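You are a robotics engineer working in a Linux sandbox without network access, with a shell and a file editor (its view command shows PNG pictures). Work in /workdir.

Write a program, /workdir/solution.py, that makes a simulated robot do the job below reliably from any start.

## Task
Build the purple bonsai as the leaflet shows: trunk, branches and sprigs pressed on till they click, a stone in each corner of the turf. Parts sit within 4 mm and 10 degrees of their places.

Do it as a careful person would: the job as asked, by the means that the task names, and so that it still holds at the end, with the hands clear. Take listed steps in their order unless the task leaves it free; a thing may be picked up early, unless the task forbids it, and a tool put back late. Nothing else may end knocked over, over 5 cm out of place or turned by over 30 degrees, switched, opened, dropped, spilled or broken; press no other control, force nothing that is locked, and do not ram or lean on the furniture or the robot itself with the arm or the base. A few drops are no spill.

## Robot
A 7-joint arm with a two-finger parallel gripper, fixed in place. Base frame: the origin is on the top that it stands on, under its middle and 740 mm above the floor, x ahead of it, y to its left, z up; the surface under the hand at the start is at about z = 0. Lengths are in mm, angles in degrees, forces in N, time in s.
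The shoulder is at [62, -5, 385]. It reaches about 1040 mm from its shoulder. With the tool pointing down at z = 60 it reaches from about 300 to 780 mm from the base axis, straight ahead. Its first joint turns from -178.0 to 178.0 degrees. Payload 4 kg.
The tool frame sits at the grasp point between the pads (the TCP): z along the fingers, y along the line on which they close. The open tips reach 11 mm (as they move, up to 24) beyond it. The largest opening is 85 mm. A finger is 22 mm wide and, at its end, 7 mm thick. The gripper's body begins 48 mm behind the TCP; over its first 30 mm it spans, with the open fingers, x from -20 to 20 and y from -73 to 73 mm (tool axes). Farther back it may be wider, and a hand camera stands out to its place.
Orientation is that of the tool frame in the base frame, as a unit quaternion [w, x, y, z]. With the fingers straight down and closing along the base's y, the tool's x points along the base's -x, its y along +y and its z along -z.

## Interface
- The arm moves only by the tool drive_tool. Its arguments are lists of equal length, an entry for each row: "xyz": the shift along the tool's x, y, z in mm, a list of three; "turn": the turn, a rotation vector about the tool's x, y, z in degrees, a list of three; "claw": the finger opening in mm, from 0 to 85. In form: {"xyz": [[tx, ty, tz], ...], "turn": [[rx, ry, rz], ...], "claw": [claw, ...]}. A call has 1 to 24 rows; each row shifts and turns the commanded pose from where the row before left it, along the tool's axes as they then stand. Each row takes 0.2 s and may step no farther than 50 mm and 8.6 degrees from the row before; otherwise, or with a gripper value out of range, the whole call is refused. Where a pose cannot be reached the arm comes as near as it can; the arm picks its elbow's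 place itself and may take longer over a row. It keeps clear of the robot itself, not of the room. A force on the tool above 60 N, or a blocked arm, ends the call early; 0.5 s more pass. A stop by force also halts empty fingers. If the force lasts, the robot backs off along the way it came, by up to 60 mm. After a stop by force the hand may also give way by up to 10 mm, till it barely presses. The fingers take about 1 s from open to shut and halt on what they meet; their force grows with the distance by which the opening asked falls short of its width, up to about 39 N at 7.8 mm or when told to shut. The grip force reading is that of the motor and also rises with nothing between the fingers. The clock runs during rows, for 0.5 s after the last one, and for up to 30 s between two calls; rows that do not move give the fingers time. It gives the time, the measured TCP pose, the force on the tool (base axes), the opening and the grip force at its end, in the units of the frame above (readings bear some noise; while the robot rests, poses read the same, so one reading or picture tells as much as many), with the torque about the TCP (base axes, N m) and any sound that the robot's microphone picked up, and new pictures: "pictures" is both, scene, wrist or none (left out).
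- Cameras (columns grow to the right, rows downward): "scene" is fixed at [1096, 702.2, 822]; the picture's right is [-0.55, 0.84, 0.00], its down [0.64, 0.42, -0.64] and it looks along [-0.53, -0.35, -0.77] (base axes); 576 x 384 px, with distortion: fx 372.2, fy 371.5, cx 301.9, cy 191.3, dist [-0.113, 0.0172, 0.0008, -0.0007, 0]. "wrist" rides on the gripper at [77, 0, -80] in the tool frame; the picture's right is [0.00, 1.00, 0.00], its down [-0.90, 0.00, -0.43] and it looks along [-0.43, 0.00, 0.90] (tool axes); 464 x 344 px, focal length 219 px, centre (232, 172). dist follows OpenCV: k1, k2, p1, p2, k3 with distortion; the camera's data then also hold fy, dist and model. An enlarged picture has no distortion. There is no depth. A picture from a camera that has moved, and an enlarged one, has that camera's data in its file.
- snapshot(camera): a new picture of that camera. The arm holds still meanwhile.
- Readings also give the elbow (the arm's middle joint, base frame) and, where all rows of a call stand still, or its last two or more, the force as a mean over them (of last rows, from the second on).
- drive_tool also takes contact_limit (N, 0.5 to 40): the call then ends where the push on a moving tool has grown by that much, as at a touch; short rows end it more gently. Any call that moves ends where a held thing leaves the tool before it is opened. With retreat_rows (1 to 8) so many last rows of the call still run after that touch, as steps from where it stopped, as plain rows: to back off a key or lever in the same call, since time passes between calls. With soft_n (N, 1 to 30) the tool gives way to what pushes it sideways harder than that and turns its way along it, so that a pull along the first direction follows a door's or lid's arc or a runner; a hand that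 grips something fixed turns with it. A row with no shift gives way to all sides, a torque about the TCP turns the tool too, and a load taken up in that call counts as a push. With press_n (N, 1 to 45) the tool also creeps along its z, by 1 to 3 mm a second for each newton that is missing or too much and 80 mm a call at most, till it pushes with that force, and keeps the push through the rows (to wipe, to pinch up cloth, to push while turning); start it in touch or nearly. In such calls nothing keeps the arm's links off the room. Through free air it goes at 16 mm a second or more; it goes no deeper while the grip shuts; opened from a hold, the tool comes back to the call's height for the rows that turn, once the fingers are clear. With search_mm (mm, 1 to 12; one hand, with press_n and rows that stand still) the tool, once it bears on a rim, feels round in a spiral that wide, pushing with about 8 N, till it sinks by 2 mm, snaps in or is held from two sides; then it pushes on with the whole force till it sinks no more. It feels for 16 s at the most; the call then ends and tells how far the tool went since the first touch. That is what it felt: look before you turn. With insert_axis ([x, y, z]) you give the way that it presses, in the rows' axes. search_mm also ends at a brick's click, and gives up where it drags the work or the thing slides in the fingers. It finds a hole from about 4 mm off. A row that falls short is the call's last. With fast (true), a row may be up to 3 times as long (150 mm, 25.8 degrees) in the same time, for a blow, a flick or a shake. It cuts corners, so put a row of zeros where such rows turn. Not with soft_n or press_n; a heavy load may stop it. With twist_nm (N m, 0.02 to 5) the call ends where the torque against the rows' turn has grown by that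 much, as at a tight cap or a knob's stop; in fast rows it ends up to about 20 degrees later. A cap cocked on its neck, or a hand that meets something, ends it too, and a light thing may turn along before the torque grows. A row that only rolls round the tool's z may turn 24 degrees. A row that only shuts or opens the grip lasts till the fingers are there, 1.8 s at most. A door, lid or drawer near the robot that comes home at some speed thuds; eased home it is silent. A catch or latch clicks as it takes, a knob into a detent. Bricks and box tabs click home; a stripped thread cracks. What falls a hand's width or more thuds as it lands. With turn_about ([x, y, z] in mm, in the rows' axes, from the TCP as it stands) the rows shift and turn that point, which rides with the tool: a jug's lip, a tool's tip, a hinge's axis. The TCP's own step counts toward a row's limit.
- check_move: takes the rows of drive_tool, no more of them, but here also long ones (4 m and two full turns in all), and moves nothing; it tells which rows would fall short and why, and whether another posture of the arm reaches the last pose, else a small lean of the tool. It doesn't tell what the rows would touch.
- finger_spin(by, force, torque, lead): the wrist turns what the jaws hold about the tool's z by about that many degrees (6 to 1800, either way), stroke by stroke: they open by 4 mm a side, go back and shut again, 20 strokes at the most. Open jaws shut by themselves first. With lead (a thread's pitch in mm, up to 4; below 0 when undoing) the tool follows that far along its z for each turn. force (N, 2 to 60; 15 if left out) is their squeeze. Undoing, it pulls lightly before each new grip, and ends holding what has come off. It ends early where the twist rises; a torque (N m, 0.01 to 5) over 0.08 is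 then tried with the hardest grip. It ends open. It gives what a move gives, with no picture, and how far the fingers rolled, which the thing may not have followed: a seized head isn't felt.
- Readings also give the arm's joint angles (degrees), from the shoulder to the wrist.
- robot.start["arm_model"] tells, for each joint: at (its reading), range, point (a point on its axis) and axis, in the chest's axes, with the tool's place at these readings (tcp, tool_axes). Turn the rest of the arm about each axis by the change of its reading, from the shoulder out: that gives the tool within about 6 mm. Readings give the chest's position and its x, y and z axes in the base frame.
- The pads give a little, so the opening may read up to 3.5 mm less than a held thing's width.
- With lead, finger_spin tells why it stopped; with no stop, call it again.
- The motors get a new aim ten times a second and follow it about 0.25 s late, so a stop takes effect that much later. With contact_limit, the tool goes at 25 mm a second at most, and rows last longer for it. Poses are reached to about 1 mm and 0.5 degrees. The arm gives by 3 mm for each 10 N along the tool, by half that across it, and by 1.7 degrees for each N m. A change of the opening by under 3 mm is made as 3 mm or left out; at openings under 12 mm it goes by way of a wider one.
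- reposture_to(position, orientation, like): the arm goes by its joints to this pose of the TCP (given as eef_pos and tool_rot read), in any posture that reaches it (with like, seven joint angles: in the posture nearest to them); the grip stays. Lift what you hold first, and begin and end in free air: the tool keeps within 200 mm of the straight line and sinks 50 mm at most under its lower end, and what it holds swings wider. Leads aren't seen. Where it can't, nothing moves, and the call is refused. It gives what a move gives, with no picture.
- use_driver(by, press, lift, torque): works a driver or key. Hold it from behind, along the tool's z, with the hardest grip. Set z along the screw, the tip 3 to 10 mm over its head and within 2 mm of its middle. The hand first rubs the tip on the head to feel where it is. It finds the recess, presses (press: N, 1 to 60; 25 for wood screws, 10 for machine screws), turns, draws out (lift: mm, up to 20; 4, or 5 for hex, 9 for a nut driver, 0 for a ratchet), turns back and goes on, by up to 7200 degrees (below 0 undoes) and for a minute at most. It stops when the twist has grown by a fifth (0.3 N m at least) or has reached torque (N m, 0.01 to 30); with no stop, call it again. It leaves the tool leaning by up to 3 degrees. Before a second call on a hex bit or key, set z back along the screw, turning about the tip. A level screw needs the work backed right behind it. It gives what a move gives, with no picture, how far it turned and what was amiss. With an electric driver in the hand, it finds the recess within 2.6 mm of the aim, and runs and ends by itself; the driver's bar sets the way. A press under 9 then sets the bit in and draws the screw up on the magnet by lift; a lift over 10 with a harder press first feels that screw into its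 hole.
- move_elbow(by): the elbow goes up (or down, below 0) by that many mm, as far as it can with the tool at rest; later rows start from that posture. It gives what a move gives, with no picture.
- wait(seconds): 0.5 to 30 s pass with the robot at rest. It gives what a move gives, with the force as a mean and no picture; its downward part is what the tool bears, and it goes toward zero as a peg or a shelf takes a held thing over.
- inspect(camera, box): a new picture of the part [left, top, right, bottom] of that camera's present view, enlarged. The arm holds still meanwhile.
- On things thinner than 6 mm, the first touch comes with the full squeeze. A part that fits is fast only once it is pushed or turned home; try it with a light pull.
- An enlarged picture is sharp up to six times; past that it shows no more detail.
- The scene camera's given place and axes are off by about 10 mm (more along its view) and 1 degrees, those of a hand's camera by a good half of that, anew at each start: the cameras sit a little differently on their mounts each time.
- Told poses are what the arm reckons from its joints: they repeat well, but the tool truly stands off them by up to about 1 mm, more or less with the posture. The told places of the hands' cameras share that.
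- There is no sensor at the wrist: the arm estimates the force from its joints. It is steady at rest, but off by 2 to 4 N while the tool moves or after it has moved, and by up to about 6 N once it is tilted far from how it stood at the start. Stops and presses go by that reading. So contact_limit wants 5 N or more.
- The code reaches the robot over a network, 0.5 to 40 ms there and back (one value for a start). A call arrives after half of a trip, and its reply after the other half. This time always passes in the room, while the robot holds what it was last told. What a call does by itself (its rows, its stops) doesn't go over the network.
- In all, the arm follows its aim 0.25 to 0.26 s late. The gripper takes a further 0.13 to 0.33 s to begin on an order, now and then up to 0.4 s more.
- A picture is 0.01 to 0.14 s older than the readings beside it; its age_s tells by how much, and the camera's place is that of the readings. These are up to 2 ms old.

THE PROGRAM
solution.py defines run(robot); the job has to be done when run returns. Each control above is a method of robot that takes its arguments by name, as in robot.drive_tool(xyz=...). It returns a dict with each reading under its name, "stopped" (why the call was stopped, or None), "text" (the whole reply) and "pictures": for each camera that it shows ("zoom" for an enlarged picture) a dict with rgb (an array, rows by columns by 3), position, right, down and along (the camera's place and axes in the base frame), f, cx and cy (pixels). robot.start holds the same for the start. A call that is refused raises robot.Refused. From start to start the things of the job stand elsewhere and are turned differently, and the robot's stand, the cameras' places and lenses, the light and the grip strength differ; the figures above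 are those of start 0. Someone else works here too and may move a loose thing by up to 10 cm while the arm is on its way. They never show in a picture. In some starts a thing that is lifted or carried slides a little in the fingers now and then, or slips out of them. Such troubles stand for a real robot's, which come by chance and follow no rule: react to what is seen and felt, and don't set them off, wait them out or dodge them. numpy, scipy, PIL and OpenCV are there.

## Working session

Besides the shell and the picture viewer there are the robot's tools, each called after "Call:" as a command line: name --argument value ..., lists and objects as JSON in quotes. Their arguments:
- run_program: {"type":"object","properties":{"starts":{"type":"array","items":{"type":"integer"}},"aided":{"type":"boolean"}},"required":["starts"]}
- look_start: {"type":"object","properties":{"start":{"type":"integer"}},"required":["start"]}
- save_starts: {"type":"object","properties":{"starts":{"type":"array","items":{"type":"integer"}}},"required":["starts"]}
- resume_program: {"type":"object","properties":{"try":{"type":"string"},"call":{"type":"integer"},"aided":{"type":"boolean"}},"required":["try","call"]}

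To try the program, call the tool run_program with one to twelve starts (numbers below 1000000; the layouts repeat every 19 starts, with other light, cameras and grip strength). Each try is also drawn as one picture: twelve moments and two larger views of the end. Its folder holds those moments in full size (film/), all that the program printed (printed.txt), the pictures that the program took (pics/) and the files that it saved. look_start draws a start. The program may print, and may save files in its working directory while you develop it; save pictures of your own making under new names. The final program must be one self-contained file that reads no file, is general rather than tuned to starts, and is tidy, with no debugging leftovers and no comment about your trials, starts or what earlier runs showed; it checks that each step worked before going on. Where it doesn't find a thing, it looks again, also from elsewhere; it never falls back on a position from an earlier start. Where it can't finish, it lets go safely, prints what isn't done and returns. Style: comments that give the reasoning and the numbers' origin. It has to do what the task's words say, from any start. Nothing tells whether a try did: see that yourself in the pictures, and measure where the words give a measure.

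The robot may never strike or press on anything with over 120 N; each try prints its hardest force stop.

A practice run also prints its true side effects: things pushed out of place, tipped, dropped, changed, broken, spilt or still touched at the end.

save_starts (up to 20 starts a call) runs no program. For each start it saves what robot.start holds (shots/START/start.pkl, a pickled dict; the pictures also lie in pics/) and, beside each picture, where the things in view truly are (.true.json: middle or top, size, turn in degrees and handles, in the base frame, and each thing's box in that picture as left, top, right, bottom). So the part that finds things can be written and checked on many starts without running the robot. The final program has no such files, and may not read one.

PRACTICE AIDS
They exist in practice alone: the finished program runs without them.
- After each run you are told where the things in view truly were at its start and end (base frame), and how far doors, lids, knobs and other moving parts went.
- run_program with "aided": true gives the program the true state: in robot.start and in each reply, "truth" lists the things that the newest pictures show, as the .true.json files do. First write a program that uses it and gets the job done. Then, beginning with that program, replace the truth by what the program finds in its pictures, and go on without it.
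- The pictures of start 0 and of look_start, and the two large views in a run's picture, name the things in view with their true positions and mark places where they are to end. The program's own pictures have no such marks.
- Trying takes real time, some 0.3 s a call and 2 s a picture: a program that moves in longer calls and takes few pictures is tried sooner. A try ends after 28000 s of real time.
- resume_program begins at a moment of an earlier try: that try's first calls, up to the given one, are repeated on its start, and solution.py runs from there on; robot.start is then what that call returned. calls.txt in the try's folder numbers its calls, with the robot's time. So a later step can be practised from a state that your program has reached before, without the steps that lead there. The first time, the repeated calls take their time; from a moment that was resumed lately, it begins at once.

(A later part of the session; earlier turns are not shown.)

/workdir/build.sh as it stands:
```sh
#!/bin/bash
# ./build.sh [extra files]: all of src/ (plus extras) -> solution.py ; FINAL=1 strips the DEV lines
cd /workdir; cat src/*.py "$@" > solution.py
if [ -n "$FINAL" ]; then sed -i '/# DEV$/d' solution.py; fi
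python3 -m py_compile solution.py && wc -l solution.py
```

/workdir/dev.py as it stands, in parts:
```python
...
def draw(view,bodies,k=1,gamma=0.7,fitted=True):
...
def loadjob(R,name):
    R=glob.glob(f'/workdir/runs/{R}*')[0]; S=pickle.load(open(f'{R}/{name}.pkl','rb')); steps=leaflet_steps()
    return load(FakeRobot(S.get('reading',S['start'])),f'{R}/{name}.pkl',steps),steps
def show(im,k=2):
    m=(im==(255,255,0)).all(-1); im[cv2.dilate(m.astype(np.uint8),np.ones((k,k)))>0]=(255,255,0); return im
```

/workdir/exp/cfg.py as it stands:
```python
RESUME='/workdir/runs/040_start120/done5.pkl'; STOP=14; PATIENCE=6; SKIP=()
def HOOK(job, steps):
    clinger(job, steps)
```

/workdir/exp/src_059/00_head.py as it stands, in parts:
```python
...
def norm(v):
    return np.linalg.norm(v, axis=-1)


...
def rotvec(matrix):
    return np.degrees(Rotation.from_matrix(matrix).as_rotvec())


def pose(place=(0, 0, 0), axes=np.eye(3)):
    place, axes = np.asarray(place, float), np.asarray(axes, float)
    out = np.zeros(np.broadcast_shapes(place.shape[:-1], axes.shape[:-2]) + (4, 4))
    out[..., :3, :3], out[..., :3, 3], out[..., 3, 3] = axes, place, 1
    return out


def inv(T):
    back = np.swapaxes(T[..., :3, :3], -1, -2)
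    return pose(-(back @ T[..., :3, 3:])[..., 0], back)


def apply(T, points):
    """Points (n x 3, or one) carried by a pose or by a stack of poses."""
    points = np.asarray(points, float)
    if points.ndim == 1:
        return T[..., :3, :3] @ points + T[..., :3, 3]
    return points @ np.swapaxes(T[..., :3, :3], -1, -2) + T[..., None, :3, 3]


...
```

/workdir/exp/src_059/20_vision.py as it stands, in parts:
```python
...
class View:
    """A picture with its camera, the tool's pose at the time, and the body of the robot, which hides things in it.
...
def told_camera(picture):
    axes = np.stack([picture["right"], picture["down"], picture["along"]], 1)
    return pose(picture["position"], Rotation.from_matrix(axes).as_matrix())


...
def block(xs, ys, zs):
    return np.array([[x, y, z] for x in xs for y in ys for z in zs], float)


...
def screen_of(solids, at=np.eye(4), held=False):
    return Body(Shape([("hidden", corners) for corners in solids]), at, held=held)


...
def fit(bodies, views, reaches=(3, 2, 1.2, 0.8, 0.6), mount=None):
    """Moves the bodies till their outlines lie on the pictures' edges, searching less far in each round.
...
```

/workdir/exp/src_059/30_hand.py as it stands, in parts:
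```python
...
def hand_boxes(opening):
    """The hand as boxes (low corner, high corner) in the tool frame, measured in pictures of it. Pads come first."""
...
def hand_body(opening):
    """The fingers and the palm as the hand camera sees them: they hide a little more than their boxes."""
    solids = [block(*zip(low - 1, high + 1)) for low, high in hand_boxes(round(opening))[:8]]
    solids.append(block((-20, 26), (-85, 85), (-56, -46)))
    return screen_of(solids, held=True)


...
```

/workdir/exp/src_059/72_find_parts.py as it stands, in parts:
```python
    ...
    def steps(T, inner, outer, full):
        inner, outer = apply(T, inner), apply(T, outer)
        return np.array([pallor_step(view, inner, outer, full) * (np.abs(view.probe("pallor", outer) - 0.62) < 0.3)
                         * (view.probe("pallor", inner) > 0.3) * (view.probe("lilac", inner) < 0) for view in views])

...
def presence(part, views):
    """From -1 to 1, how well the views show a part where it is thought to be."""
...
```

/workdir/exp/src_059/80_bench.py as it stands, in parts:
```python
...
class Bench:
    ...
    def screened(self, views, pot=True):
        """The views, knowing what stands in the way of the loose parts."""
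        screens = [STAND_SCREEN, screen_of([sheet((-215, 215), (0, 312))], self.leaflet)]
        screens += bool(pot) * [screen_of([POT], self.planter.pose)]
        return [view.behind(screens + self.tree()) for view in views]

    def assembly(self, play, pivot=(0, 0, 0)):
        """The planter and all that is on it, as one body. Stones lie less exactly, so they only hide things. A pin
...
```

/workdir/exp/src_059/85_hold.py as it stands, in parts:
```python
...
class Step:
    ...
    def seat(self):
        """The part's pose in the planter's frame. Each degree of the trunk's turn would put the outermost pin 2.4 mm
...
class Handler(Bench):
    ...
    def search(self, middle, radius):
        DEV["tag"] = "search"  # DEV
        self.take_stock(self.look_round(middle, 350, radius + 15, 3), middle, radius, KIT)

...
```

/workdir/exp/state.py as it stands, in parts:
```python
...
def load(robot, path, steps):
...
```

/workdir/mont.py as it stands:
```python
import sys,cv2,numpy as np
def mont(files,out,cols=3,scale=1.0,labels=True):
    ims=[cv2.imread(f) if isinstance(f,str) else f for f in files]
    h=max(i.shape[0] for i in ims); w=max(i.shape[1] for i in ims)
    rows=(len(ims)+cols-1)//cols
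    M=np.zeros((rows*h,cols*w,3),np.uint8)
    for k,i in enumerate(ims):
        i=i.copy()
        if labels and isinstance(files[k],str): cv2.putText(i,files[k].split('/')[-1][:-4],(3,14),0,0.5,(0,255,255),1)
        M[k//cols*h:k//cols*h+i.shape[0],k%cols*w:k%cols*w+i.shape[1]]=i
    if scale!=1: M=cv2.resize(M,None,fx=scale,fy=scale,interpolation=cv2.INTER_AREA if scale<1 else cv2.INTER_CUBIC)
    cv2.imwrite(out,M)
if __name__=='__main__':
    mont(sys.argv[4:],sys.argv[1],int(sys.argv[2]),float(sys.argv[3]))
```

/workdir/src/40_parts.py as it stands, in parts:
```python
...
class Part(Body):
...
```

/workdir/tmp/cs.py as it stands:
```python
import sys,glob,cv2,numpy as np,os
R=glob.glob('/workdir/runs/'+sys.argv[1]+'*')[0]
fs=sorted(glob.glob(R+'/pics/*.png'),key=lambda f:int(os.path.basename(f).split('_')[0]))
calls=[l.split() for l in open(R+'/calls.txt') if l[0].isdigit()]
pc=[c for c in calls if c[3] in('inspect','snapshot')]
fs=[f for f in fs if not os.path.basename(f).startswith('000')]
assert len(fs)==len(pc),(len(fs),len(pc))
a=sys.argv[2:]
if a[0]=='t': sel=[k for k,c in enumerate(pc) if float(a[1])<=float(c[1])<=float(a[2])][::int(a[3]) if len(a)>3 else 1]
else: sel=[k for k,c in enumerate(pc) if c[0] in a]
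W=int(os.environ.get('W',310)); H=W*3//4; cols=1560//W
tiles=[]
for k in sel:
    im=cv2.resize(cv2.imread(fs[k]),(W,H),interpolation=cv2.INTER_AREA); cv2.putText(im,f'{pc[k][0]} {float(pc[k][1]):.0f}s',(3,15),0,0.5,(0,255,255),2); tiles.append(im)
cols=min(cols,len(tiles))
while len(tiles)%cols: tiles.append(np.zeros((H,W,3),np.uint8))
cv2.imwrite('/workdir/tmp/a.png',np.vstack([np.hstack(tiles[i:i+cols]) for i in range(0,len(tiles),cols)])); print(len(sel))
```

View /workdir/tmp/a.png

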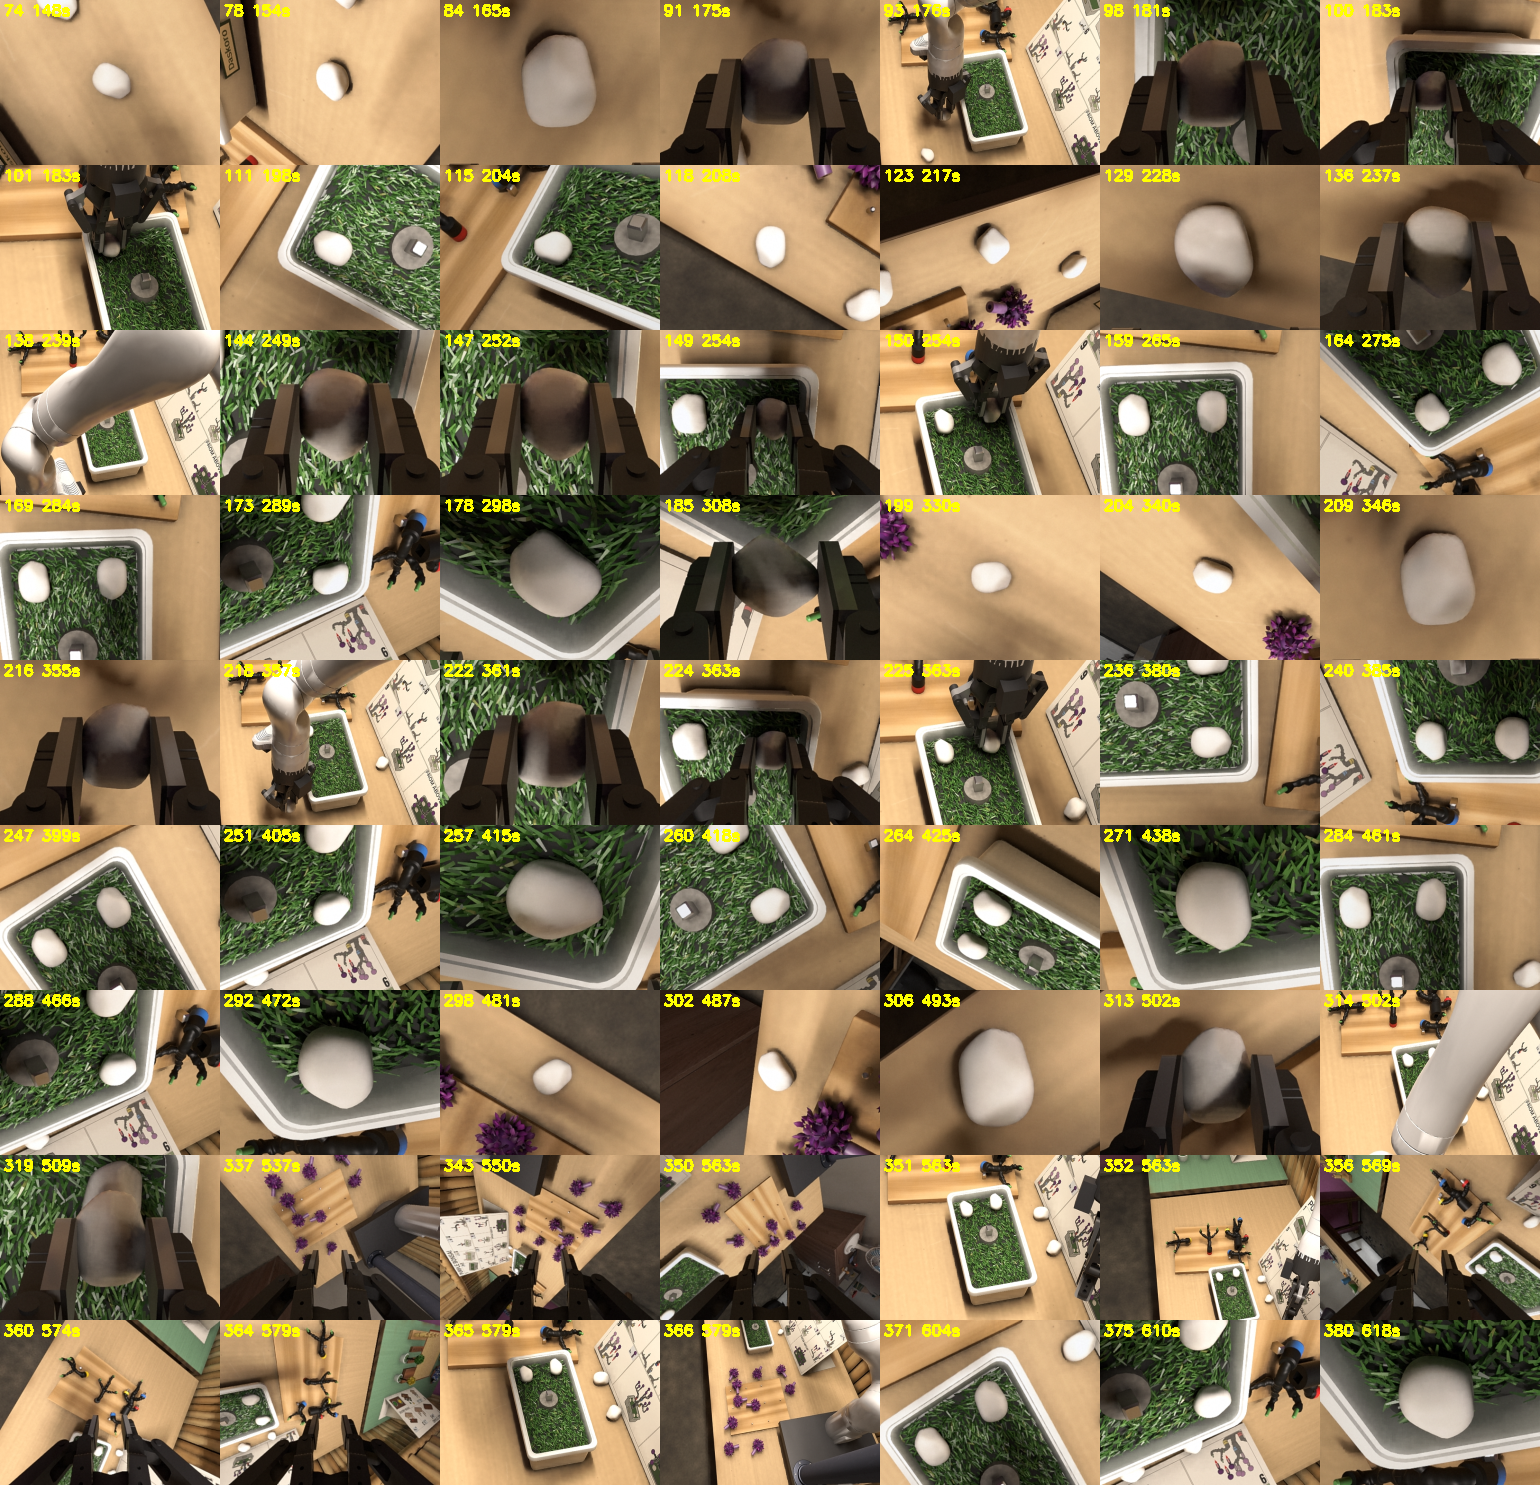

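```bash
cd /workdir && W=220 python tmp/cs.py 061_start203 t 620 1230
```

```text
60
```

View /workdir/tmp/a.png

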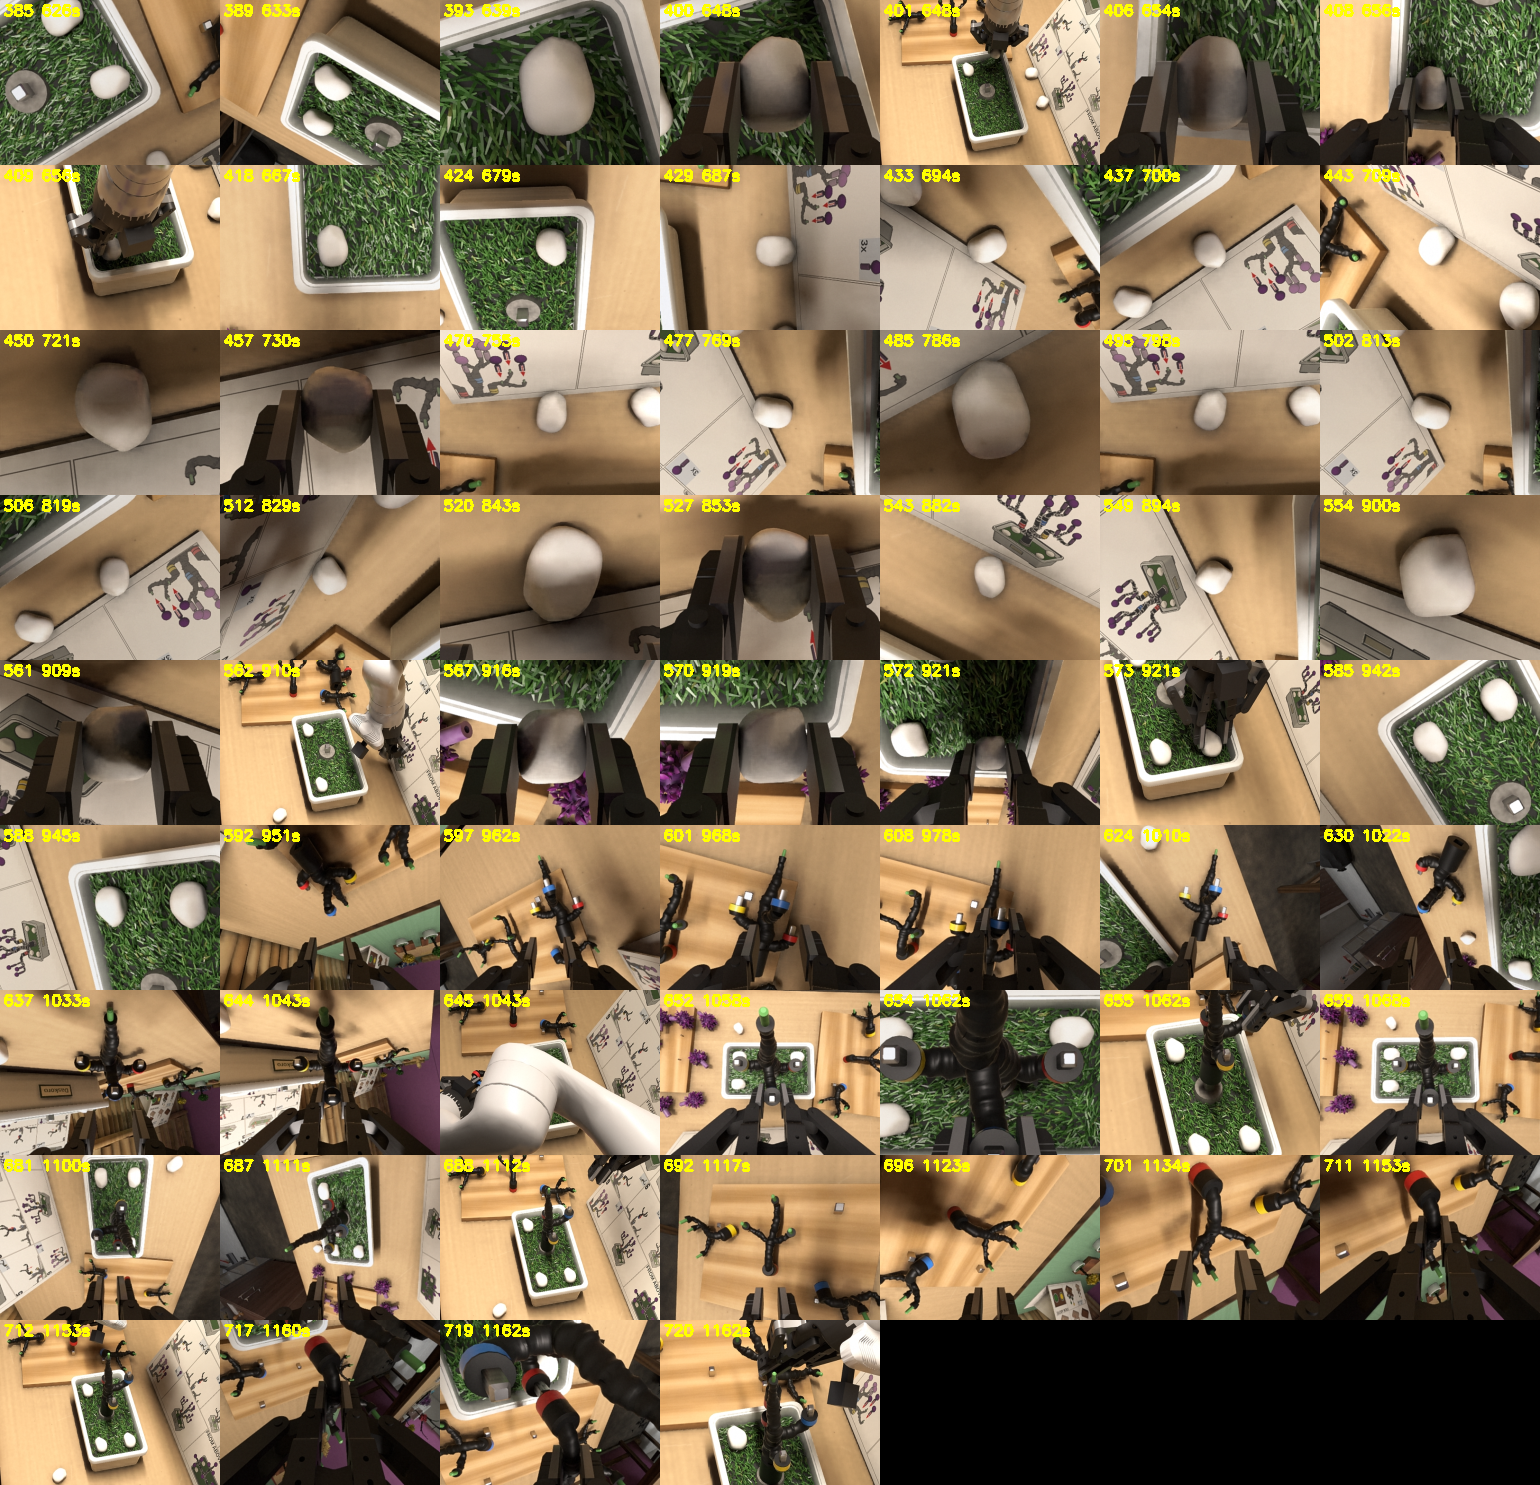

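```bash
cd /workdir && cat prep.py && cat src/05_dev.py | cut -c1-260 && cat > tmp/ends_061.txt <<'E'
201 : tree planter middle [489.0, 189.0, 41.0], turned -126.0 degrees; marble stone middle [472.0, 110.0, 66.0], turned -127.0 degrees; marble stone middle [419.0, 149.0, 66.0], turned -127.0 degrees; marble stone middle [505.0, 267.0, 66.0], turned -124.0 degrees; marble stone middle [560.0, 228.0, 66.0], turned -123.0 degrees; wrapped trunk middle [508.0, 186.0, 153.0], turned -127.0 degrees; long branch middle [547.0, 267.0, 163.0], turned -126.0 degrees; short branch middle [446.0, 131.0, 182.0], turned -126.0 degrees; forked branch middle [557.0, 154.0, 203.0], turned -126.0 degrees; round sprig middle [419.0, 151.0, 231.0], turned -72.0 degrees; round sprig middle [578.0, 309.0, 201.0], turned 82.0 degrees; round sprig middle [577.0, 251.0, 219.0], turned 18.0 degrees; round sprig middle [570.0, 184.0, 255.0], turned 65.0 degrees; round sprig middle [588.0, 132.0, 240.0], turned 65.0 degrees; round sprig middle [472.0, 109.0, 237.0], turned 69.0 degrees; round sprig middle [525.0, 295.0, 213.0], turned 77.0 degrees
202 : tree planter middle [520.0, 240.0, 41.0], turned -180.0 degrees; marble stone middle [592.0, 273.0, 66.0], turned 178.0 degrees; marble stone middle [594.0, 206.0, 66.0], turned -179.0 degrees; marble stone middle [446.0, 206.0, 66.0], turned 178.0 degrees; marble stone middle [447.0, 273.0, 66.0], turned 179.0 degrees; wrapped trunk middle [529.0, 223.0, 153.0], turned -180.0 degrees; long branch middle [618.0, 239.0, 163.0], turned 179.0 degrees; short branch middle [448.0, 240.0, 182.0], turned 180.0 degrees; forked branch middle [533.0, 164.0, 203.0], turned -180.0 degrees; round sprig middle [533.0, 126.0, 240.0], turned 112.0 degrees; round sprig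 middle [448.0, 274.0, 231.0], turned 4.0 degrees; round sprig middle [628.0, 273.0, 213.0], turned 27.0 degrees; round sprig middle [564.0, 172.0, 255.0], turned -167.0 degrees; round sprig middle [621.0, 205.0, 219.0], turned -160.0 degrees; round sprig middle [670.0, 238.0, 201.0], turned -168.0 degrees; round sprig middle [530.0, 252.0, 260.0], turned -127.0 degrees
203 : tree planter middle [566.0, 216.0, 41.0], turned -178.0 degrees; marble stone middle [639.0, 253.0, 66.0], turned 179.0 degrees; marble stone middle [492.0, 248.0, 66.0], turned -178.0 degrees; marble stone middle [493.0, 180.0, 66.0], turned 178.0 degrees; wrapped trunk middle [575.0, 200.0, 153.0], turned 178.0 degrees; long branch middle [664.0, 214.0, 163.0], turned 178.0 degrees; short branch middle [495.0, 216.0, 182.0], turned -178.0 degrees; forked branch middle [580.0, 141.0, 203.0], turned -177.0 degrees; round sprig middle [667.0, 180.0, 219.0], turned 2.0 degrees; round sprig middle [450.0, 215.0, 218.0], turned 40.0 degrees; round sprig middle [716.0, 213.0, 201.0], turned 172.0 degrees; round sprig middle [582.0, 103.0, 240.0], turned -142.0 degrees; round sprig middle [577.0, 229.0, 260.0], turned 83.0 degrees; round sprig middle [494.0, 182.0, 237.0], turned 34.0 degrees; round sprig middle [610.0, 150.0, 255.0], turned -154.0 degrees
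E
python tmp/chk2.py < tmp/ends_061.txt; PAT=10 ./prep.py - - 1
```

```text
#!/usr/bin/env python3
# prep.py [run state [stop]] : builds solution.py (optionally to resume) and tells the call number
import sys,glob,pickle,os
a=sys.argv[1:]; main=os.environ.get('MAIN','')
path=None; stop=int(a[2]) if len(a)>2 else 99
if a and a[0]!='-':
    R=glob.glob(f'/workdir/runs/{a[0]}*')[0]; path=f'{R}/{a[1]}.pkl'; t=pickle.load(open(path,'rb'))['t']
    calls=[l.split() for l in open(R+'/calls.txt') if l[0].isdigit()]
    n=max(int(c[0]) for c in calls if float(c[1])<=t+0.45); print(os.path.basename(R),'call',n,'t',t,calls[n-1:n+1])
open('/workdir/exp/cfg.py','w').write(f'RESUME={path!r}; STOP={stop}; PATIENCE={os.environ.get("PAT",3)}; SKIP={os.environ.get("SKIP","()")}\ndef HOOK(job, steps):\n    '+os.environ.get('HOOK','pass')+'\n')
os.system('cd /workdir && ./build.sh exp/cfg.py exp/state.py '+main)
import pickle, time, sys, traceback  # DEV
np.set_printoptions(precision=1, suppress=True, linewidth=200)  # DEV
DEV = dict(file=None, views=[], tag="", robot=None, t0=time.time())  # DEV
def log(*a):  # DEV
    if DEV["robot"] is None: return  # DEV
    if DEV["file"] is None: DEV["file"] = open("log.txt", "w")  # DEV
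    print("%4d" % (time.time() - DEV["t0"]), *a, file=DEV["file"], flush=True)  # DEV
def brief(r):  # DEV
    known = ("t:", "eef_pos", "tool_rot", "ft_force", "mean force", "moment", "grip", "joint angles", "elbow", "chest")  # DEV
    extra = " | ".join(l for l in r["text"].splitlines() if not l.startswith(known))  # DEV
    return "t%.0f %s F%s w%.1f %s" % (r["t"], r["eef_pos"], r["ft_force"], r["grip_width"], extra[:330])  # DEV
def keep(view, picture, arm):  # DEV
    view.number = len(DEV["views"]) + 1  # DEV
    DEV["views"].append(dict({k: v for k, v in picture.items() if k != "rgb"}, tool=None if view.fixed else view.tool, pose=view.pose, opening=arm.opening, q=arm.joints, arm_tool=arm.tool, tag=DEV["tag"], sum=int(picture["rgb"].sum())))  # DEV
    log("picture", view.number, DEV["tag"], "f%d" % picture["f"])  # DEV
def save(name, thing):  # DEV
    pickle.dump(thing, open(name + ".pkl", "wb"))  # DEV
def note_truth(part, tool=np.eye(4)):  # DEV
    things = DEV.get("truth") or []  # DEV
    things = things["things"] if isinstance(things, dict) else things  # DEV
    T = tool @ part.pose  # DEV
    centre = {"sprig": (0, 0, 30), "stone": (0, 0, 10), "trunk": (1, 17, 89), "long branch": (48, -1, 37), "short branch": (39.5, 0, 36), "forked branch": (34, 0, 37)}[part.kind.name]  # DEV
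    mine = apply(T, centre)  # DEV
    near = [t for t in things if part.kind.name in t["name"]]  # DEV
    if near: t = min(near, key=lambda t: norm(t["centre"] - mine)); log("   truth", t["centre"], t["yaw"], t["tilt"], "err", mine - t["centre"], "az %.0f tilt %.0f" % (azimuth_of(T[:3, 0]), angle_between(T[:3, 2], UP)))  # DEV
201 stones worst 1.9 mm 3 deg 4 | turns [-1, 0, 0, 0] off [1.3, 1.0, 1.7] | sprigs f7:0.7 f8:0.8 l1:1.6 l2:0.9 l3:0.9 s5:0.5 s6:1.1
202 stones worst 2.2 mm 2 deg 4 | turns [0, -1, 0, 0] off [1.0, 0.5, 0.3] | sprigs f7:1.2 f8:1.1 l1:2.0 l2:1.5 l3:1.5 s5:0.4 t0:0.6
203 stones worst 1.3 mm 4 deg 3 | turns [-4, -4, 0, 1] off [5.4, 2.5, 2.0] | sprigs f7:0.8 f8:1.5 l1:8.2 l3:6.0 s4:3.1 s6:2.7 t0:1.7
2990 solution.py
```

```bash
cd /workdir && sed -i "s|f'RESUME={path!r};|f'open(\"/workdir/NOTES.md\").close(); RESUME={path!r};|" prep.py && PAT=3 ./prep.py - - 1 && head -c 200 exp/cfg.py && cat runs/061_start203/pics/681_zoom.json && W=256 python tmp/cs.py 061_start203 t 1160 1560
```

```text
2990 solution.py
open("/workdir/NOTES.md").close(); RESUME=None; STOP=1; PATIENCE=3; SKIP=()
def HOOK(job, steps):
    passcat: runs/061_start203/pics/681_zoom.json: No such file or directory
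```

Call:
run_program --starts '[203]' --aided true

```text
start 203: the program ran to its end; ended at 281 s after 164 calls; force stops 0; side effects: none; picture: runs/062_start203/film.png
truly, at the start (base frame, mm): tree planter middle [566.0, 216.0, 41.0], turned -178.0 degrees; marble stone middle [553.0, 385.0, 10.0], turned -154.0 degrees; marble stone middle [472.0, 378.0, 10.0], turned -152.0 degrees; marble stone middle [247.0, 460.0, 10.0], turned -124.0 degrees; marble stone middle [351.0, 460.0, 10.0], turned -65.0 degrees; wrapped trunk middle [882.0, 128.0, 47.0], turned 83.0 degrees; long branch middle [847.0, 257.0, 50.0], turned 175.0 degrees; short branch middle [858.0, 390.0, 32.0], turned 69.0 degrees; forked branch middle [758.0, 138.0, 33.0], turned 169.0 degrees; round sprig middle [365.0, 371.0, 21.0], turned 51.0 degrees; round sprig middle [74.0, 417.0, 21.0], turned -174.0 degrees; round sprig middle [241.0, 384.0, 35.0], turned -175.0 degrees; round sprig middle [301.0, 359.0, 35.0], turned 88.0 degrees; round sprig middle [343.0, 124.0, 21.0], turned 111.0 degrees; round sprig middle [59.0, 316.0, 21.0], turned 42.0 degrees; round sprig middle [361.0, 243.0, 21.0], turned -133.0 degrees
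truly, at the end (base frame, mm): tree planter middle [566.0, 216.0, 41.0], turned -178.0 degrees; marble stone middle [639.0, 252.0, 66.0], turned 178.0 degrees; marble stone middle [472.0, 378.0, 10.0], turned -152.0 degrees; marble stone middle [247.0, 460.0, 10.0], turned -124.0 degrees; marble stone middle [641.0, 185.0, 66.0], turned 177.0 degrees; wrapped trunk middle [882.0, 128.0, 47.0], turned 83.0 degrees; long branch middle [847.0, 257.0, 50.0], turned 175.0 degrees; short branch middle [858.0, 390.0, 32.0], turned 69.0 degrees; forked branch middle [758.0, 138.0, 33.0], turned 169.0 degrees; round sprig middle [365.0, 371.0, 21.0], turned 51.0 degrees; round sprig middle [74.0, 417.0, 21.0], turned -174.0 degrees; round sprig middle [241.0, 384.0, 35.0], turned -175.0 degrees; round sprig middle [301.0, 359.0, 35.0], turned 88.0 degrees; round sprig middle [343.0, 124.0, 21.0], turned 111.0 degrees; round sprig middle [59.0, 316.0, 21.0], turned 42.0 degrees; round sprig middle [361.0, 243.0, 21.0], turned -133.0 degrees
16 left, 0 mishaps
```

```bash
cd /workdir && grep -v "reposture_to\|dq \[\|route \|wait \|drive_tool\|picture " runs/062_start203/log.txt | cut -c1-250 | tail -36; ls runs/061_start203/pics | sed -n 60,70p; ls runs/061_start203/pics | grep -c json
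```

```text
 130    in hand tries 1 score 0.77
 130 in hand [ 0.6  0.1 -0. ] [-0.4 -0.1 -0.9] match 0.80 74
 130    truth [640.0, 253.0, 106.0] 177.0 1 err [ 0.4 -0.3 -0.2] az -175 tilt 0
 132    registered 0.72 184
 132 line up: held [-0.6  0.2  0.1] [-0.3 -0.2  1.2] match 0.66 [24  9] target [-0.4 -1.3  0.3] match 0.51 [15 35] doubt (3, 1.5) pic 24
 132    truth [639.0, 253.0, 74.0] 176.0 1 err [ 0.3 -0.5 -0.3] az -177 tilt 1
 133 stone left at [-0.3  0.1 -0.1] 0.0
 144 check [-0.3  0.6 -0.1] [-0.   0.  -3.5] match 0.84 0.63 presence 1.05 base [-1.4 -0.4 -0. ]
 144    truth [639.0, 252.0, 66.0] 178.0 0 err [-0.6 -0.3 -0.2] az 178 tilt 0
 144 STATE done0 t 216.5
 144 ===== stone 2
 144 ranks [ 1.7  1.6  2.  35. ]
 151 stock [('stone', 351, 459, 10, 0)] 18
 151 located match 0.92 118
 151    truth [351.0, 460.0, 10.0] -65.0 0 err [ 0.1 -0.7 -0. ] az -65 tilt 0
 151 pick 29 seat 26 both 25 best 1.7
 154 grip 7 cost 1.7 width 27.0 z in part [ 0.  0. -1.] at [-0. -0. 32.] z [-0.  0. -1.]
 155 sharpened 0.4 0.8 match 0.97 263
 155    truth [351.0, 460.0, 10.0] -65.0 0 err [ 0.3 -0.4 -0. ] az -64 tilt 0
 161    in hand tries 1 score 0.93
 161 in hand [-0.4  1.5  0.1] [-1.8  1.   5.3] match 0.96 75
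 161    truth [352.0, 441.0, 45.0] -76.0 2 err [ 0.6 -0.7 -0.8] az -70 tilt 2
 161 draw in [  5.2 -29.5   0. ] gain 18 from 53
 162 STATE held1 t 247.8
 163 watch [ 0.1 -0.   0. ] 0.1 match 0.78 67
 163 bring [4.3 6.3 8.3 9.3] 0 False
 170    in hand tries 1 score 0.64
 170 in hand [ 0.6 -0.2 -0. ] [-0.1  0.  -2.9] match 0.67 75
 170    truth [642.0, 186.0, 107.0] 177.0 1 err [ 0.3 -1.  -1. ] az -173 tilt 0
 172    registered 0.64 187
 172 line up: held [-0.1  0.4 -0.3] [-0.3  0.   2.5] match 0.83 [28 11] target [-0.3 -1.   0.1] match 0.62 [27 28] doubt (3, 1.5) pic 34
 172    truth [641.0, 185.0, 75.0] 174.0 1 err [ 0.5 -0.8 -0.5] az -179 tilt 0
 174 stone left at [ 0.   0.5 -0.1] 0.0
 187 check [-0.5 -0.1  0.1] [ 0.   0.1 -3.1] match 0.82 0.73 presence 1.03 base [-0.5  0.9 -0.2]
 187    truth [641.0, 185.0, 66.0] 177.0 0 err [ 0.7  0.8 -0.2] az 179 tilt 0
 187 STATE done1 t 278.9
1064_zoom.png
1071_zoom.json
1071_zoom.png
1073_zoom.json
1073_zoom.png
1082_zoom.json
1082_zoom.png
1084_zoom.json
1084_zoom.png
1085_zoom.json
1085_zoom.png
356
```

```bash
cd /workdir && cat dev.py | cut -c1-240; grep -n -A32 "def look" src/60_arm.py; cat runs/061_start203/pics/1064_zoom.json | tr -d ' \n' | cut -c1-500; grep -n -B1 -A14 "def screened" src/80_bench.py
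```

```text
# offline helpers
import sys,os,glob,pickle,json,time
src=''.join(open(f).read() for f in sorted(glob.glob(os.environ.get('SRC','/workdir/src')+'/*.py')))
exec(compile(src,'src','exec'),globals())
from mont import mont
np.set_printoptions(precision=2,suppress=True,linewidth=170)
def logview(p,mount=None,bias=0):
    if p['cam']=='scene': return View(p,Body(Shape([]),np.eye(4)))
    tool=shifted(told_camera(p)@inv(NOMINAL_MOUNT),-np.asarray(bias))
    return View(p,hand_body(p['grip']),tool,NOMINAL_MOUNT if mount is None else mount)
def draw(view,bodies,k=1,gamma=0.7,fitted=True):
    keep=view.pose,view.tool
    if fitted and hasattr(view,'fitted'):
        if not view.fixed: view.tool=view.fitted@inv(view.pose)@view.tool
        view.pose=view.fitted
    im=(255*(np.minimum(view.rgb[...,::-1],255)/255)**gamma).astype(np.uint8)
    im=cv2.resize(im,None,fx=k,fy=k,interpolation=cv2.INTER_CUBIC)
    o=outline(view,bodies,3)
    if o is not None:
        for u in view.project(o['point'])[0]:
            u=(u+.5)*k-.5; im[int(round(u[1])),int(round(u[0]))]=(255,255,0)
            if k>1: im[int(round(u[1])),int(round(u[0]))-1]=(255,255,0)
    view.pose,view.tool=keep
    return im
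def six(M,N=None): 
    N=NOMINAL_MOUNT if N is None else N
    return np.r_[M[:3,3]-N[:3,3],rotvec(M[:3,:3]@N[:3,:3].T)]
def baviews(R,tags):
    ba=pickle.load(open('/workdir/tmp/ba.pkl','rb'))[R]
    L=[p for p in pickle.load(open(f'/workdir/runs/{R}/log.pkl','rb')) if p['cam']=='wrist']
    V=[]
    for p,C in zip(L,ba['cams']):
        if p['tag'] in tags: V.append(View(p,hand_body(p['grip']),C@inv(ba['mount']),ba['mount']))
    return V
def shapefit(make,theta,sigma,sets,reaches,extra=None,hand=hand_body,view_play=ARM_PLAY,verbose=True):
    """sets: list of (body,views[,others]); joint GN over theta, body poses, view jitter + dilation"""
    theta=np.array(theta,float); t0=theta.copy(); nt=len(theta); sigma=np.broadcast_to(sigma,theta.shape)
    allv=[v for s in sets for v in s[1]]; cam0={id(v):(v.pose,v.tool) for v in allv}; jit={id(v):np.zeros(7) for v in allv}
    for reach in reaches:
        shape=make(theta); alts=[make(theta+0.05*np.eye(nt)[k]) for k in range(nt)]
        N=nt+6*len(sets)+7*len(allv); H=np.zeros((N,N)); g=np.zeros(N)
        H[range(nt),range(nt)]=sigma**-2.; g[:nt]=(t0-theta)/sigma**2
        if extra:
            e0=extra(theta); E=np.array([(extra(theta+0.05*np.eye(nt)[k])-e0)/0.05 for k in range(nt)]).T; H[:nt,:nt]+=E.T@E; g[:nt]-=E.T@e0
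        c=nt+6*len(sets); errs=[]
        for si,s in enumerate(sets):
            b=s[0]; b.shape=shape; sl=slice(nt+6*si,nt+6*si+6); H[sl,sl]+=np.diag(b.play**-2.)
            for v in s[1]:
                pl=np.r_[view_play,0.4]; H[c:c+7,c:c+7]+=np.diag(pl**-2.); g[c:c+7]-=jit[id(v)]/pl**2
                o=measure_outline(v,[b]+(list(s[2]) if len(s)>2 else []),reach)
                if o is not None:
                    o={k:x[o['body']==0] for k,x in o.items()}; T=b.placed(v); eye=apply(inv(T),v.pose[:3,3]); n=len(o['offset'])
                    def pts(sh):
                        P=[p[1] for p in sh.pieces(eye)]; st=np.cumsum([0]+[len(p) for p in P])[o['piece']]; P=np.vstack(P)
                        return P[st+o['corners'][:,0]]*(1-o['share'][:,None])+P[st+o['corners'][:,1]]*o['share'][:,None]
                    if n:
                        p0=pts(shape); pull=o['pull']@T[:3,:3]; J=np.zeros((n,N))
                        for k in range(nt): J[:,k]=np.sum((pts(alts[k])-p0)*pull,1)/0.05
                        J[:,sl]=twist_rows(o,slice(None),T[:3,3],v.tool[:3,:3] if b.held else np.eye(3))
                        if not b.held: J[:,c:c+6]=-twist_rows(o,slice(None),v.pose[:3,3])
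                        J[:,c+6]=1; e=o['offset']-jit[id(v)][6]; wd=np.maximum(.3*reach*o['scale'],.5); w=o['clear']/(1+(e/wd)**2)**2/np.maximum(wd,1)**2
                        H+=J.T@(J*w[:,None]); g+=J.T@(w*e); errs+=list((e/o['scale'])[o['clear']>.5])
                c+=7
        d=np.linalg.solve(H,g); theta+=d[:nt]; c=nt+6*len(sets)
        for si,s in enumerate(sets):
            s[0].pose=nudged(s[0].pose,d[nt+6*si:nt+6*si+6])
            for v in s[1]:
                jit[id(v)]+=d[c:c+7]; c+=7; C,Tl=cam0[id(v)]; v.pose=nudged(C,jit[id(v)])
                if Tl is not None: v.tool=v.pose@inv(C)@Tl
    if verbose: print('median err mm',np.median(np.abs(errs)),len(errs),'dil',np.mean([j[6] for j in jit.values()]),'jit',np.std([j[:6] for j in jit.values()],0))
    for s in sets: s[0].shape=make(theta)
    return theta,np.sqrt(np.diag(np.linalg.inv(H)))[:nt]
def rect(v,T,xr,yr,res,grid=10,gamma=1):
    X,Y=np.meshgrid(np.arange(*xr,res),np.arange(yr[1],yr[0],-res)); P=np.stack([X,Y,0*X],-1)@T[:3,:3].T+T[:3,3]
    im=(255*(sample(v.rgb,v.project(P)[0],0)[...,::-1]/255)**gamma).astype(np.uint8).copy()
    if grid:
        for x in np.arange(np.ceil(xr[0]/grid)*grid,xr[1],grid): u=int((x-xr[0])/res); im[::2,u]=(255,255,0); cv2.putText(im,'%d'%x,(u,10),0,.33,(0,0,255))
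        for y in np.arange(np.floor(yr[1]/grid)*grid,yr[0],-grid): u=int((yr[1]-y)/res); im[u,::2]=(255,255,0); cv2.putText(im,'%d'%y,(0,u),0,.33,(0,0,255))
    return im
def tri(views,pix):
    A=np.zeros((3,3)); b=np.zeros(3)
    for v,u in zip(views,pix):
        r=v.rays(np.array(u,float)); P=np.eye(3)-np.outer(r,r); A+=P; b+=P@v.pose[:3,3]
    X=np.linalg.solve(A,b); return X,[round(float(norm(v.project(X)[0]-u)),1) for v,u in zip(views,pix)]
def lines(im,view,pts,col=(0,255,255),closed=True,k=1):
    uv,z=view.project(np.array(pts,float))
    if (z>5).all(): cv2.polylines(im,[np.round(((uv+.5)*k-.5)*16).astype(np.int32)],closed,col,1,cv2.LINE_AA,4)

class FakeRobot:
    def __init__(s,start): s.start=start
def start_arm(n): return Arm(FakeRobot(pickle.load(open(f'/workdir/shots/{n}/start.pkl','rb'))))
KIN=start_arm(0).kin
def truth(n):
    T={}
    for f in glob.glob(f'/workdir/shots/*/pics/*.true.json'):
        if int(f.split('/')[3])%19==n%19:
            for t in json.load(open(f))['things']: T[(t['name'],tuple(t['centre']))]=t
    return list(T.values())
def runviews(R,mount=None,only=None):
    R=glob.glob(f'/workdir/runs/{R}*')[0] if not R.startswith('/') else R
    M=pickle.load(open(R+'/views.pkl','rb')); F=sorted([f for f in glob.glob(R+'/pics/*.png') if int(os.path.basename(f).split('_')[0])>0],key=lambda f:int(os.path.basename(f).split('_')[0])); V=[]
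    for k,(m,f) in enumerate(zip(M,F)):
        if only is not None and k+1 not in only: V.append(None); continue
        p=dict(m,rgb=cv2.imread(f)[...,::-1])
        if m['tool'] is None: v=View(p,robot_body(KIN,m['q'],m['opening']),m['arm_tool']); v.pose=m['pose']
        else: v=View(p,hand_body(m['opening']),m['tool'],inv(m['tool'])@m['pose'] if mount is None else mount)
        v.tag=m['tag']; v.number=k+1; v.meta=m; V.append(v)
    return V
SURV={0:'010_start0',3:'010_start3',6:'010_start6',9:'009_start9',10:'010_start10',12:'010_start12',16:'010_start16',18:'010_start18'}
def survey(n,R=None):
    R='/workdir/runs/'+(R or SURV[n]); B=pickle.load(open(R+'/bench.pkl','rb'))
    return B,runviews(R,B['mount'])
GAINS=pickle.load(open('/workdir/tmp/gains.pkl','rb')) if os.path.exists('/workdir/tmp/gains.pkl') and not os.environ.get('RAW') else {}
def resumed(R):
    """views of a (possibly resumed) run: the last len(views) pictures"""
    R=glob.glob(f'/workdir/runs/{R}*')[0]; M=pickle.load(open(R+'/views.pkl','rb'))
    F=sorted([f for f in glob.glob(R+'/pics/*.png') if int(os.path.basename(f).split('_')[0])>0],key=lambda f:int(os.path.basename(f).split('_')[0]))
    class L(dict):
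        def __missing__(s,k):
            m=M[k-1]
            for f in F[max(k-1+len(F)-len(M)-3,0):]:
                rgb=cv2.imread(f)[...,::-1]
                if int(rgb.sum())==m['sum']: break
            else: raise KeyError(k)
            if 'gains' not in m and R in GAINS: m['gains']=GAINS[R][m['tool'] is None]
            p=dict(m,rgb=rgb)
            if m['tool'] is None: v=View(p,robot_body(KIN,m['q'],m['opening']),m['arm_tool']); v.pose=m['pose']
            else: v=View(p,hand_body(m['opening']),m['tool'],inv(m['tool'])@m['pose'])
            v.tag=m['tag']; v.number=k; v.meta=m; v.file=f; s[k]=v; return v
    V=L(); V.tags=[m['tag'] for m in M]; return V
exec(open('/workdir/exp/state.py').read(),globals())
def loadjob(R,name):
    R=glob.glob(f'/workdir/runs/{R}*')[0]; S=pickle.load(open(f'{R}/{name}.pkl','rb')); steps=leaflet_steps()
    return load(FakeRobot(S.get('reading',S['start'])),f'{R}/{name}.pkl',steps),steps
def show(im,k=2):
    m=(im==(255,255,0)).all(-1); im[cv2.dilate(m.astype(np.uint8),np.ones((k,k)))>0]=(255,255,0); return im
141:    def look(self, at=None, radius=None, camera="wrist"):
142-        """A new picture: the whole view, or enlarged to show a ball of this radius round a point."""
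143-        self.rest()
144-        whole = self.camera() if camera == "wrist" else self.scene
145-        if at is None or not whole.shows(at):
146-            reply = self.robot.snapshot(camera=camera)
147-        else:
148-            middle, depth = whole.project(at)
149-            share = np.clip(2 * radius * whole.focal[1] / depth / whole.size[1], 1 / 6, 1)
150-            corner = np.clip(middle - share * whole.size / 2, 0, (1 - share) * whole.size)
151-            reply = self.robot.inspect(camera=camera, box=[*corner.tolist(), *(corner + share * whole.size).tolist()])
152-        self.listen(reply)
153-        self.reading = dict(self.reading, t=reply.get("t", self.reading["t"])); DEV["cpu"] = time.process_time()  # DEV
154-        picture = dict(reply["pictures"].get("zoom") or reply["pictures"][camera], gains=self.gains[camera])
155-        DEV["truth"] = reply.get("truth")  # DEV
156-        if camera == "wrist":
157-            view = View(picture, hand_body(self.opening), self.tool, self.mount)
158-        else:
159-            view = View(picture, robot_body(self.kin, self.joints, self.opening), self.tool)
160-            view.pose = self.scene.pose
161-        keep(view, picture, self)  # DEV
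162-        return view
163-
164-
{"position":[540.6,351.2,208.2],"right":[-0.9729,0.0385,-0.2278],"down":[0.0184,0.9958,0.0896],"along":[0.2302,0.083,-0.9696],"f":449.2,"cx":242.1,"cy":115.9,"age_s":0.113}
158-
159:    def screened(self, views, pot=True):
160-        """The views, knowing what stands in the way of the loose parts."""
161-        screens = [STAND_SCREEN, screen_of([sheet((-215, 215), (0, 312))], self.leaflet)]
162-        screens += bool(pot) * [screen_of([POT], self.planter.pose)]
163-        return [view.behind(screens + self.tree()) for view in views]
164-
165-    def assembly(self, play, pivot=(0, 0, 0)):
166-        """The planter and all that is on it, as one body. Stones lie less exactly, so they only hide things. A pin
167-        can still be made out through the outer leaves of a crown."""
168-        solids, limbs = [(COLOURS[colour], corners) for colour, corners in PLANTER.shape.solids], []
169-        for step in self.built:
170-            shape = sprig_shape(bush=0.75) if step.kind is SPRIG else step.kind.shape
171-            if step.kind is SPRIG:  # it covers its pin
172-                solids = [solid for solid in solids if solid[0] != "green" or norm(solid[1].mean(0) - step.seat[:3, 3]) > 15]
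173-            solids += [("hidden" if step.kind is STONE else COLOURS[colour], apply(step.seat, corners))
```

```bash
cd /workdir && cat > tmp/z2.py <<'E'
import glob,re,numpy as np
rows=[]
for R in sorted(glob.glob('/workdir/runs/03[0-9]_*')+glob.glob('/workdir/runs/040_*')+glob.glob('/workdir/runs/062_*')):
    try: L=open(R+'/log.txt').read().splitlines()
    except: continue
    step=''
    for i,l in enumerate(L):
        m=re.search(r'===== (.*)',l)
        if m: step=m.group(1)
        m=re.search(r' check (\[[^\]]*\]) (\[[^\]]*\]) match (\S+) (\S+)',l)
        if m and 'stone' in step:
            t=re.search(r'truth \[[^\]]*\] (\S+) (\S+) err (\[[^\]]*\]) az (\S+) tilt',L[i+1])
            f=lambda s:np.array(s.strip('[]').replace(',',' ').split(),float)
            if t: rows.append((np.linalg.norm(f(m.group(1))),f(m.group(2))[2],(float(t.group(4))-float(t.group(1))+90)%180-90,np.linalg.norm(f(t.group(3))[:2]),float(m.group(3))))
a=np.array(rows); print(len(a)); print('measured turn mean %.1f sd %.1f'%(a[:,1].mean(),a[:,1].std()),np.sort(a[:,1])[[0,1,2,3,-4,-3,-2,-1]])
print('measured - true mean %.1f sd %.1f'%(a[:,2].mean(),a[:,2].std()),np.sort(a[:,2])[[0,1,2,3,-4,-3,-2,-1]]); print('off',np.sort(a[:,0])[-6:].round(1),'pos err',np.sort(a[:,3])[-6:].round(1))
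print('corr',np.polyfit(a[:,1],a[:,1]-a[:,2],1))
E
python tmp/z2.py
```

```text
170
measured turn mean -1.2 sd 2.6 [-11.9  -9.2  -8.3  -8.1   4.3   4.4   4.6  10.9]
measured - true mean 0.7 sd 1.2 [-3. -2. -2. -2.  3.  4.  4.  5.]
off [2.8 3.1 3.3 3.3 4.3 6. ] pos err [1.9 2.1 2.2 2.2 2.2 2.5]
corr [ 1.1133177  -0.59121433]
```

```bash
cd /workdir && cat > tmp/fv.py <<'E'
# views of a FINAL run, by call number, with the calibration of a dev run of the same start
import sys; sys.path[:0]=['/workdir','/workdir/tmp']
from dev import *
import dev
class FV:
    def __init__(s,run,devrun,state='bench'):
        s.R='/workdir/runs/'+run; s.job,s.steps=loadjob(devrun,state)
        m=[m for m in pickle.load(open(f'/workdir/runs/{devrun}/views.pkl','rb')) if m['tool'] is not None][-1]
        s.told=inv(m['tool'])@told_camera(m)
        fs=sorted([f for f in glob.glob(s.R+'/pics/*.png') if not os.path.basename(f).startswith('000')],key=lambda f:int(os.path.basename(f).split('_')[0]))
        pc=[l.split() for l in open(s.R+'/calls.txt') if l[0].isdigit() and l.split()[3] in('inspect','snapshot')]
        s.files={int(c[0]):f for c,f in zip(pc,fs)}
    def __call__(s,call,opening=30,tool=None):
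        f=s.files[call]; p=json.load(open(f[:-3]+'json')); p['rgb']=cv2.imread(f)[...,::-1]; arm=s.job.arm
        if norm(np.array(p['position'])-arm.scene.pose[:3,3])<60:
            v=View(dict(p,gains=arm.gains['scene']),screen_of([apply(tool,block(*zip(lo-.5,hi+.5))) for lo,hi in hand_boxes(round(opening))] if tool is not None else []),tool); v.pose=arm.scene.pose; return v
        return View(dict(p,gains=arm.gains['wrist']),hand_body(opening),told_camera(p)@inv(s.told),arm.mount)
E
cat > tmp/z3.py <<'E'
from fv import *
F=FV('061_start203','062_start203','done0'); job=F.job; step=F.steps[1]; ims=[]
def chk(calls,step,play=(3,3,0.3,0.5,0.5,8)):
    views=[F(c) for c in calls]; part=Part(step.kind,job.planter.pose@step.seat,play); part.pivot=np.zeros(3); base=job.assembly((2,2,0.3,0.05,0.05,1))
    part.views=job.screened(views,pot=False); fit([part,base],views,(6,4,3,2,1.2,0.8,0.6)); seen=inv(base.pose)@part.pose
    print(calls,(seen-step.seat)[:3,3],rotvec(seen[:3,:3]@step.seat[:3,:3].T),'match %.2f %.2f'%(part.match,base.match),'presence %.2f'%presence(part,part.views)); return part,views
for calls in ((159,164),(169,173),(236,240),(247,251),(260,264),(284,288),(371,375),(385,389)):
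    part,views=chk(calls,step)
    near={169:178,247:257,260:271,284:292,371:380,385:393}.get(calls[0])
    if near:
        v=job.screened([F(near,36)],pot=False); print('    close',near,'%.2f'%presence(part,v))
        ims.append(show(draw(v[0],[part])))
cv2.imwrite('/workdir/tmp/a.png',np.vstack([np.hstack(ims[:3]),np.hstack(ims[3:])]))
E
cd tmp && python z3.py
```

```text
(159, 164) [-2.06  1.06  0.31] [-0.01  0.01 -0.02] match 0.40 0.78 presence 0.11
(169, 173) [-1.15  0.62  0.12] [-0.02  0.01  1.89] match 0.49 0.71 presence 0.22
    close 178 0.84
(236, 240) [-0.19  0.79  0.14] [ 0.04  0.03 -6.79] match 0.83 0.73 presence 1.07
(247, 251) [0.17 0.51 0.39] [ 0.    0.08 -5.99] match 0.71 0.73 presence 0.95
    close 257 1.35
(260, 264) [-0.03  0.72  0.32] [ 0.03 -0.07 -7.38] match 0.79 0.61 presence 0.94
    close 271 1.37
(284, 288) [-1.35  1.24  0.44] [ 0.01 -0.02 -3.68] match 0.17 0.69 presence -0.18
    close 292 0.77
(371, 375) [-0.07  1.26  0.39] [ 0.01  0.02 -5.53] match 0.18 0.73 presence -0.18
    close 380 0.13
(385, 389) [-0.56  1.21  0.51] [-0.    0.01 -2.97] match 0.17 0.60 presence -0.32
    close 393 -0.18
```

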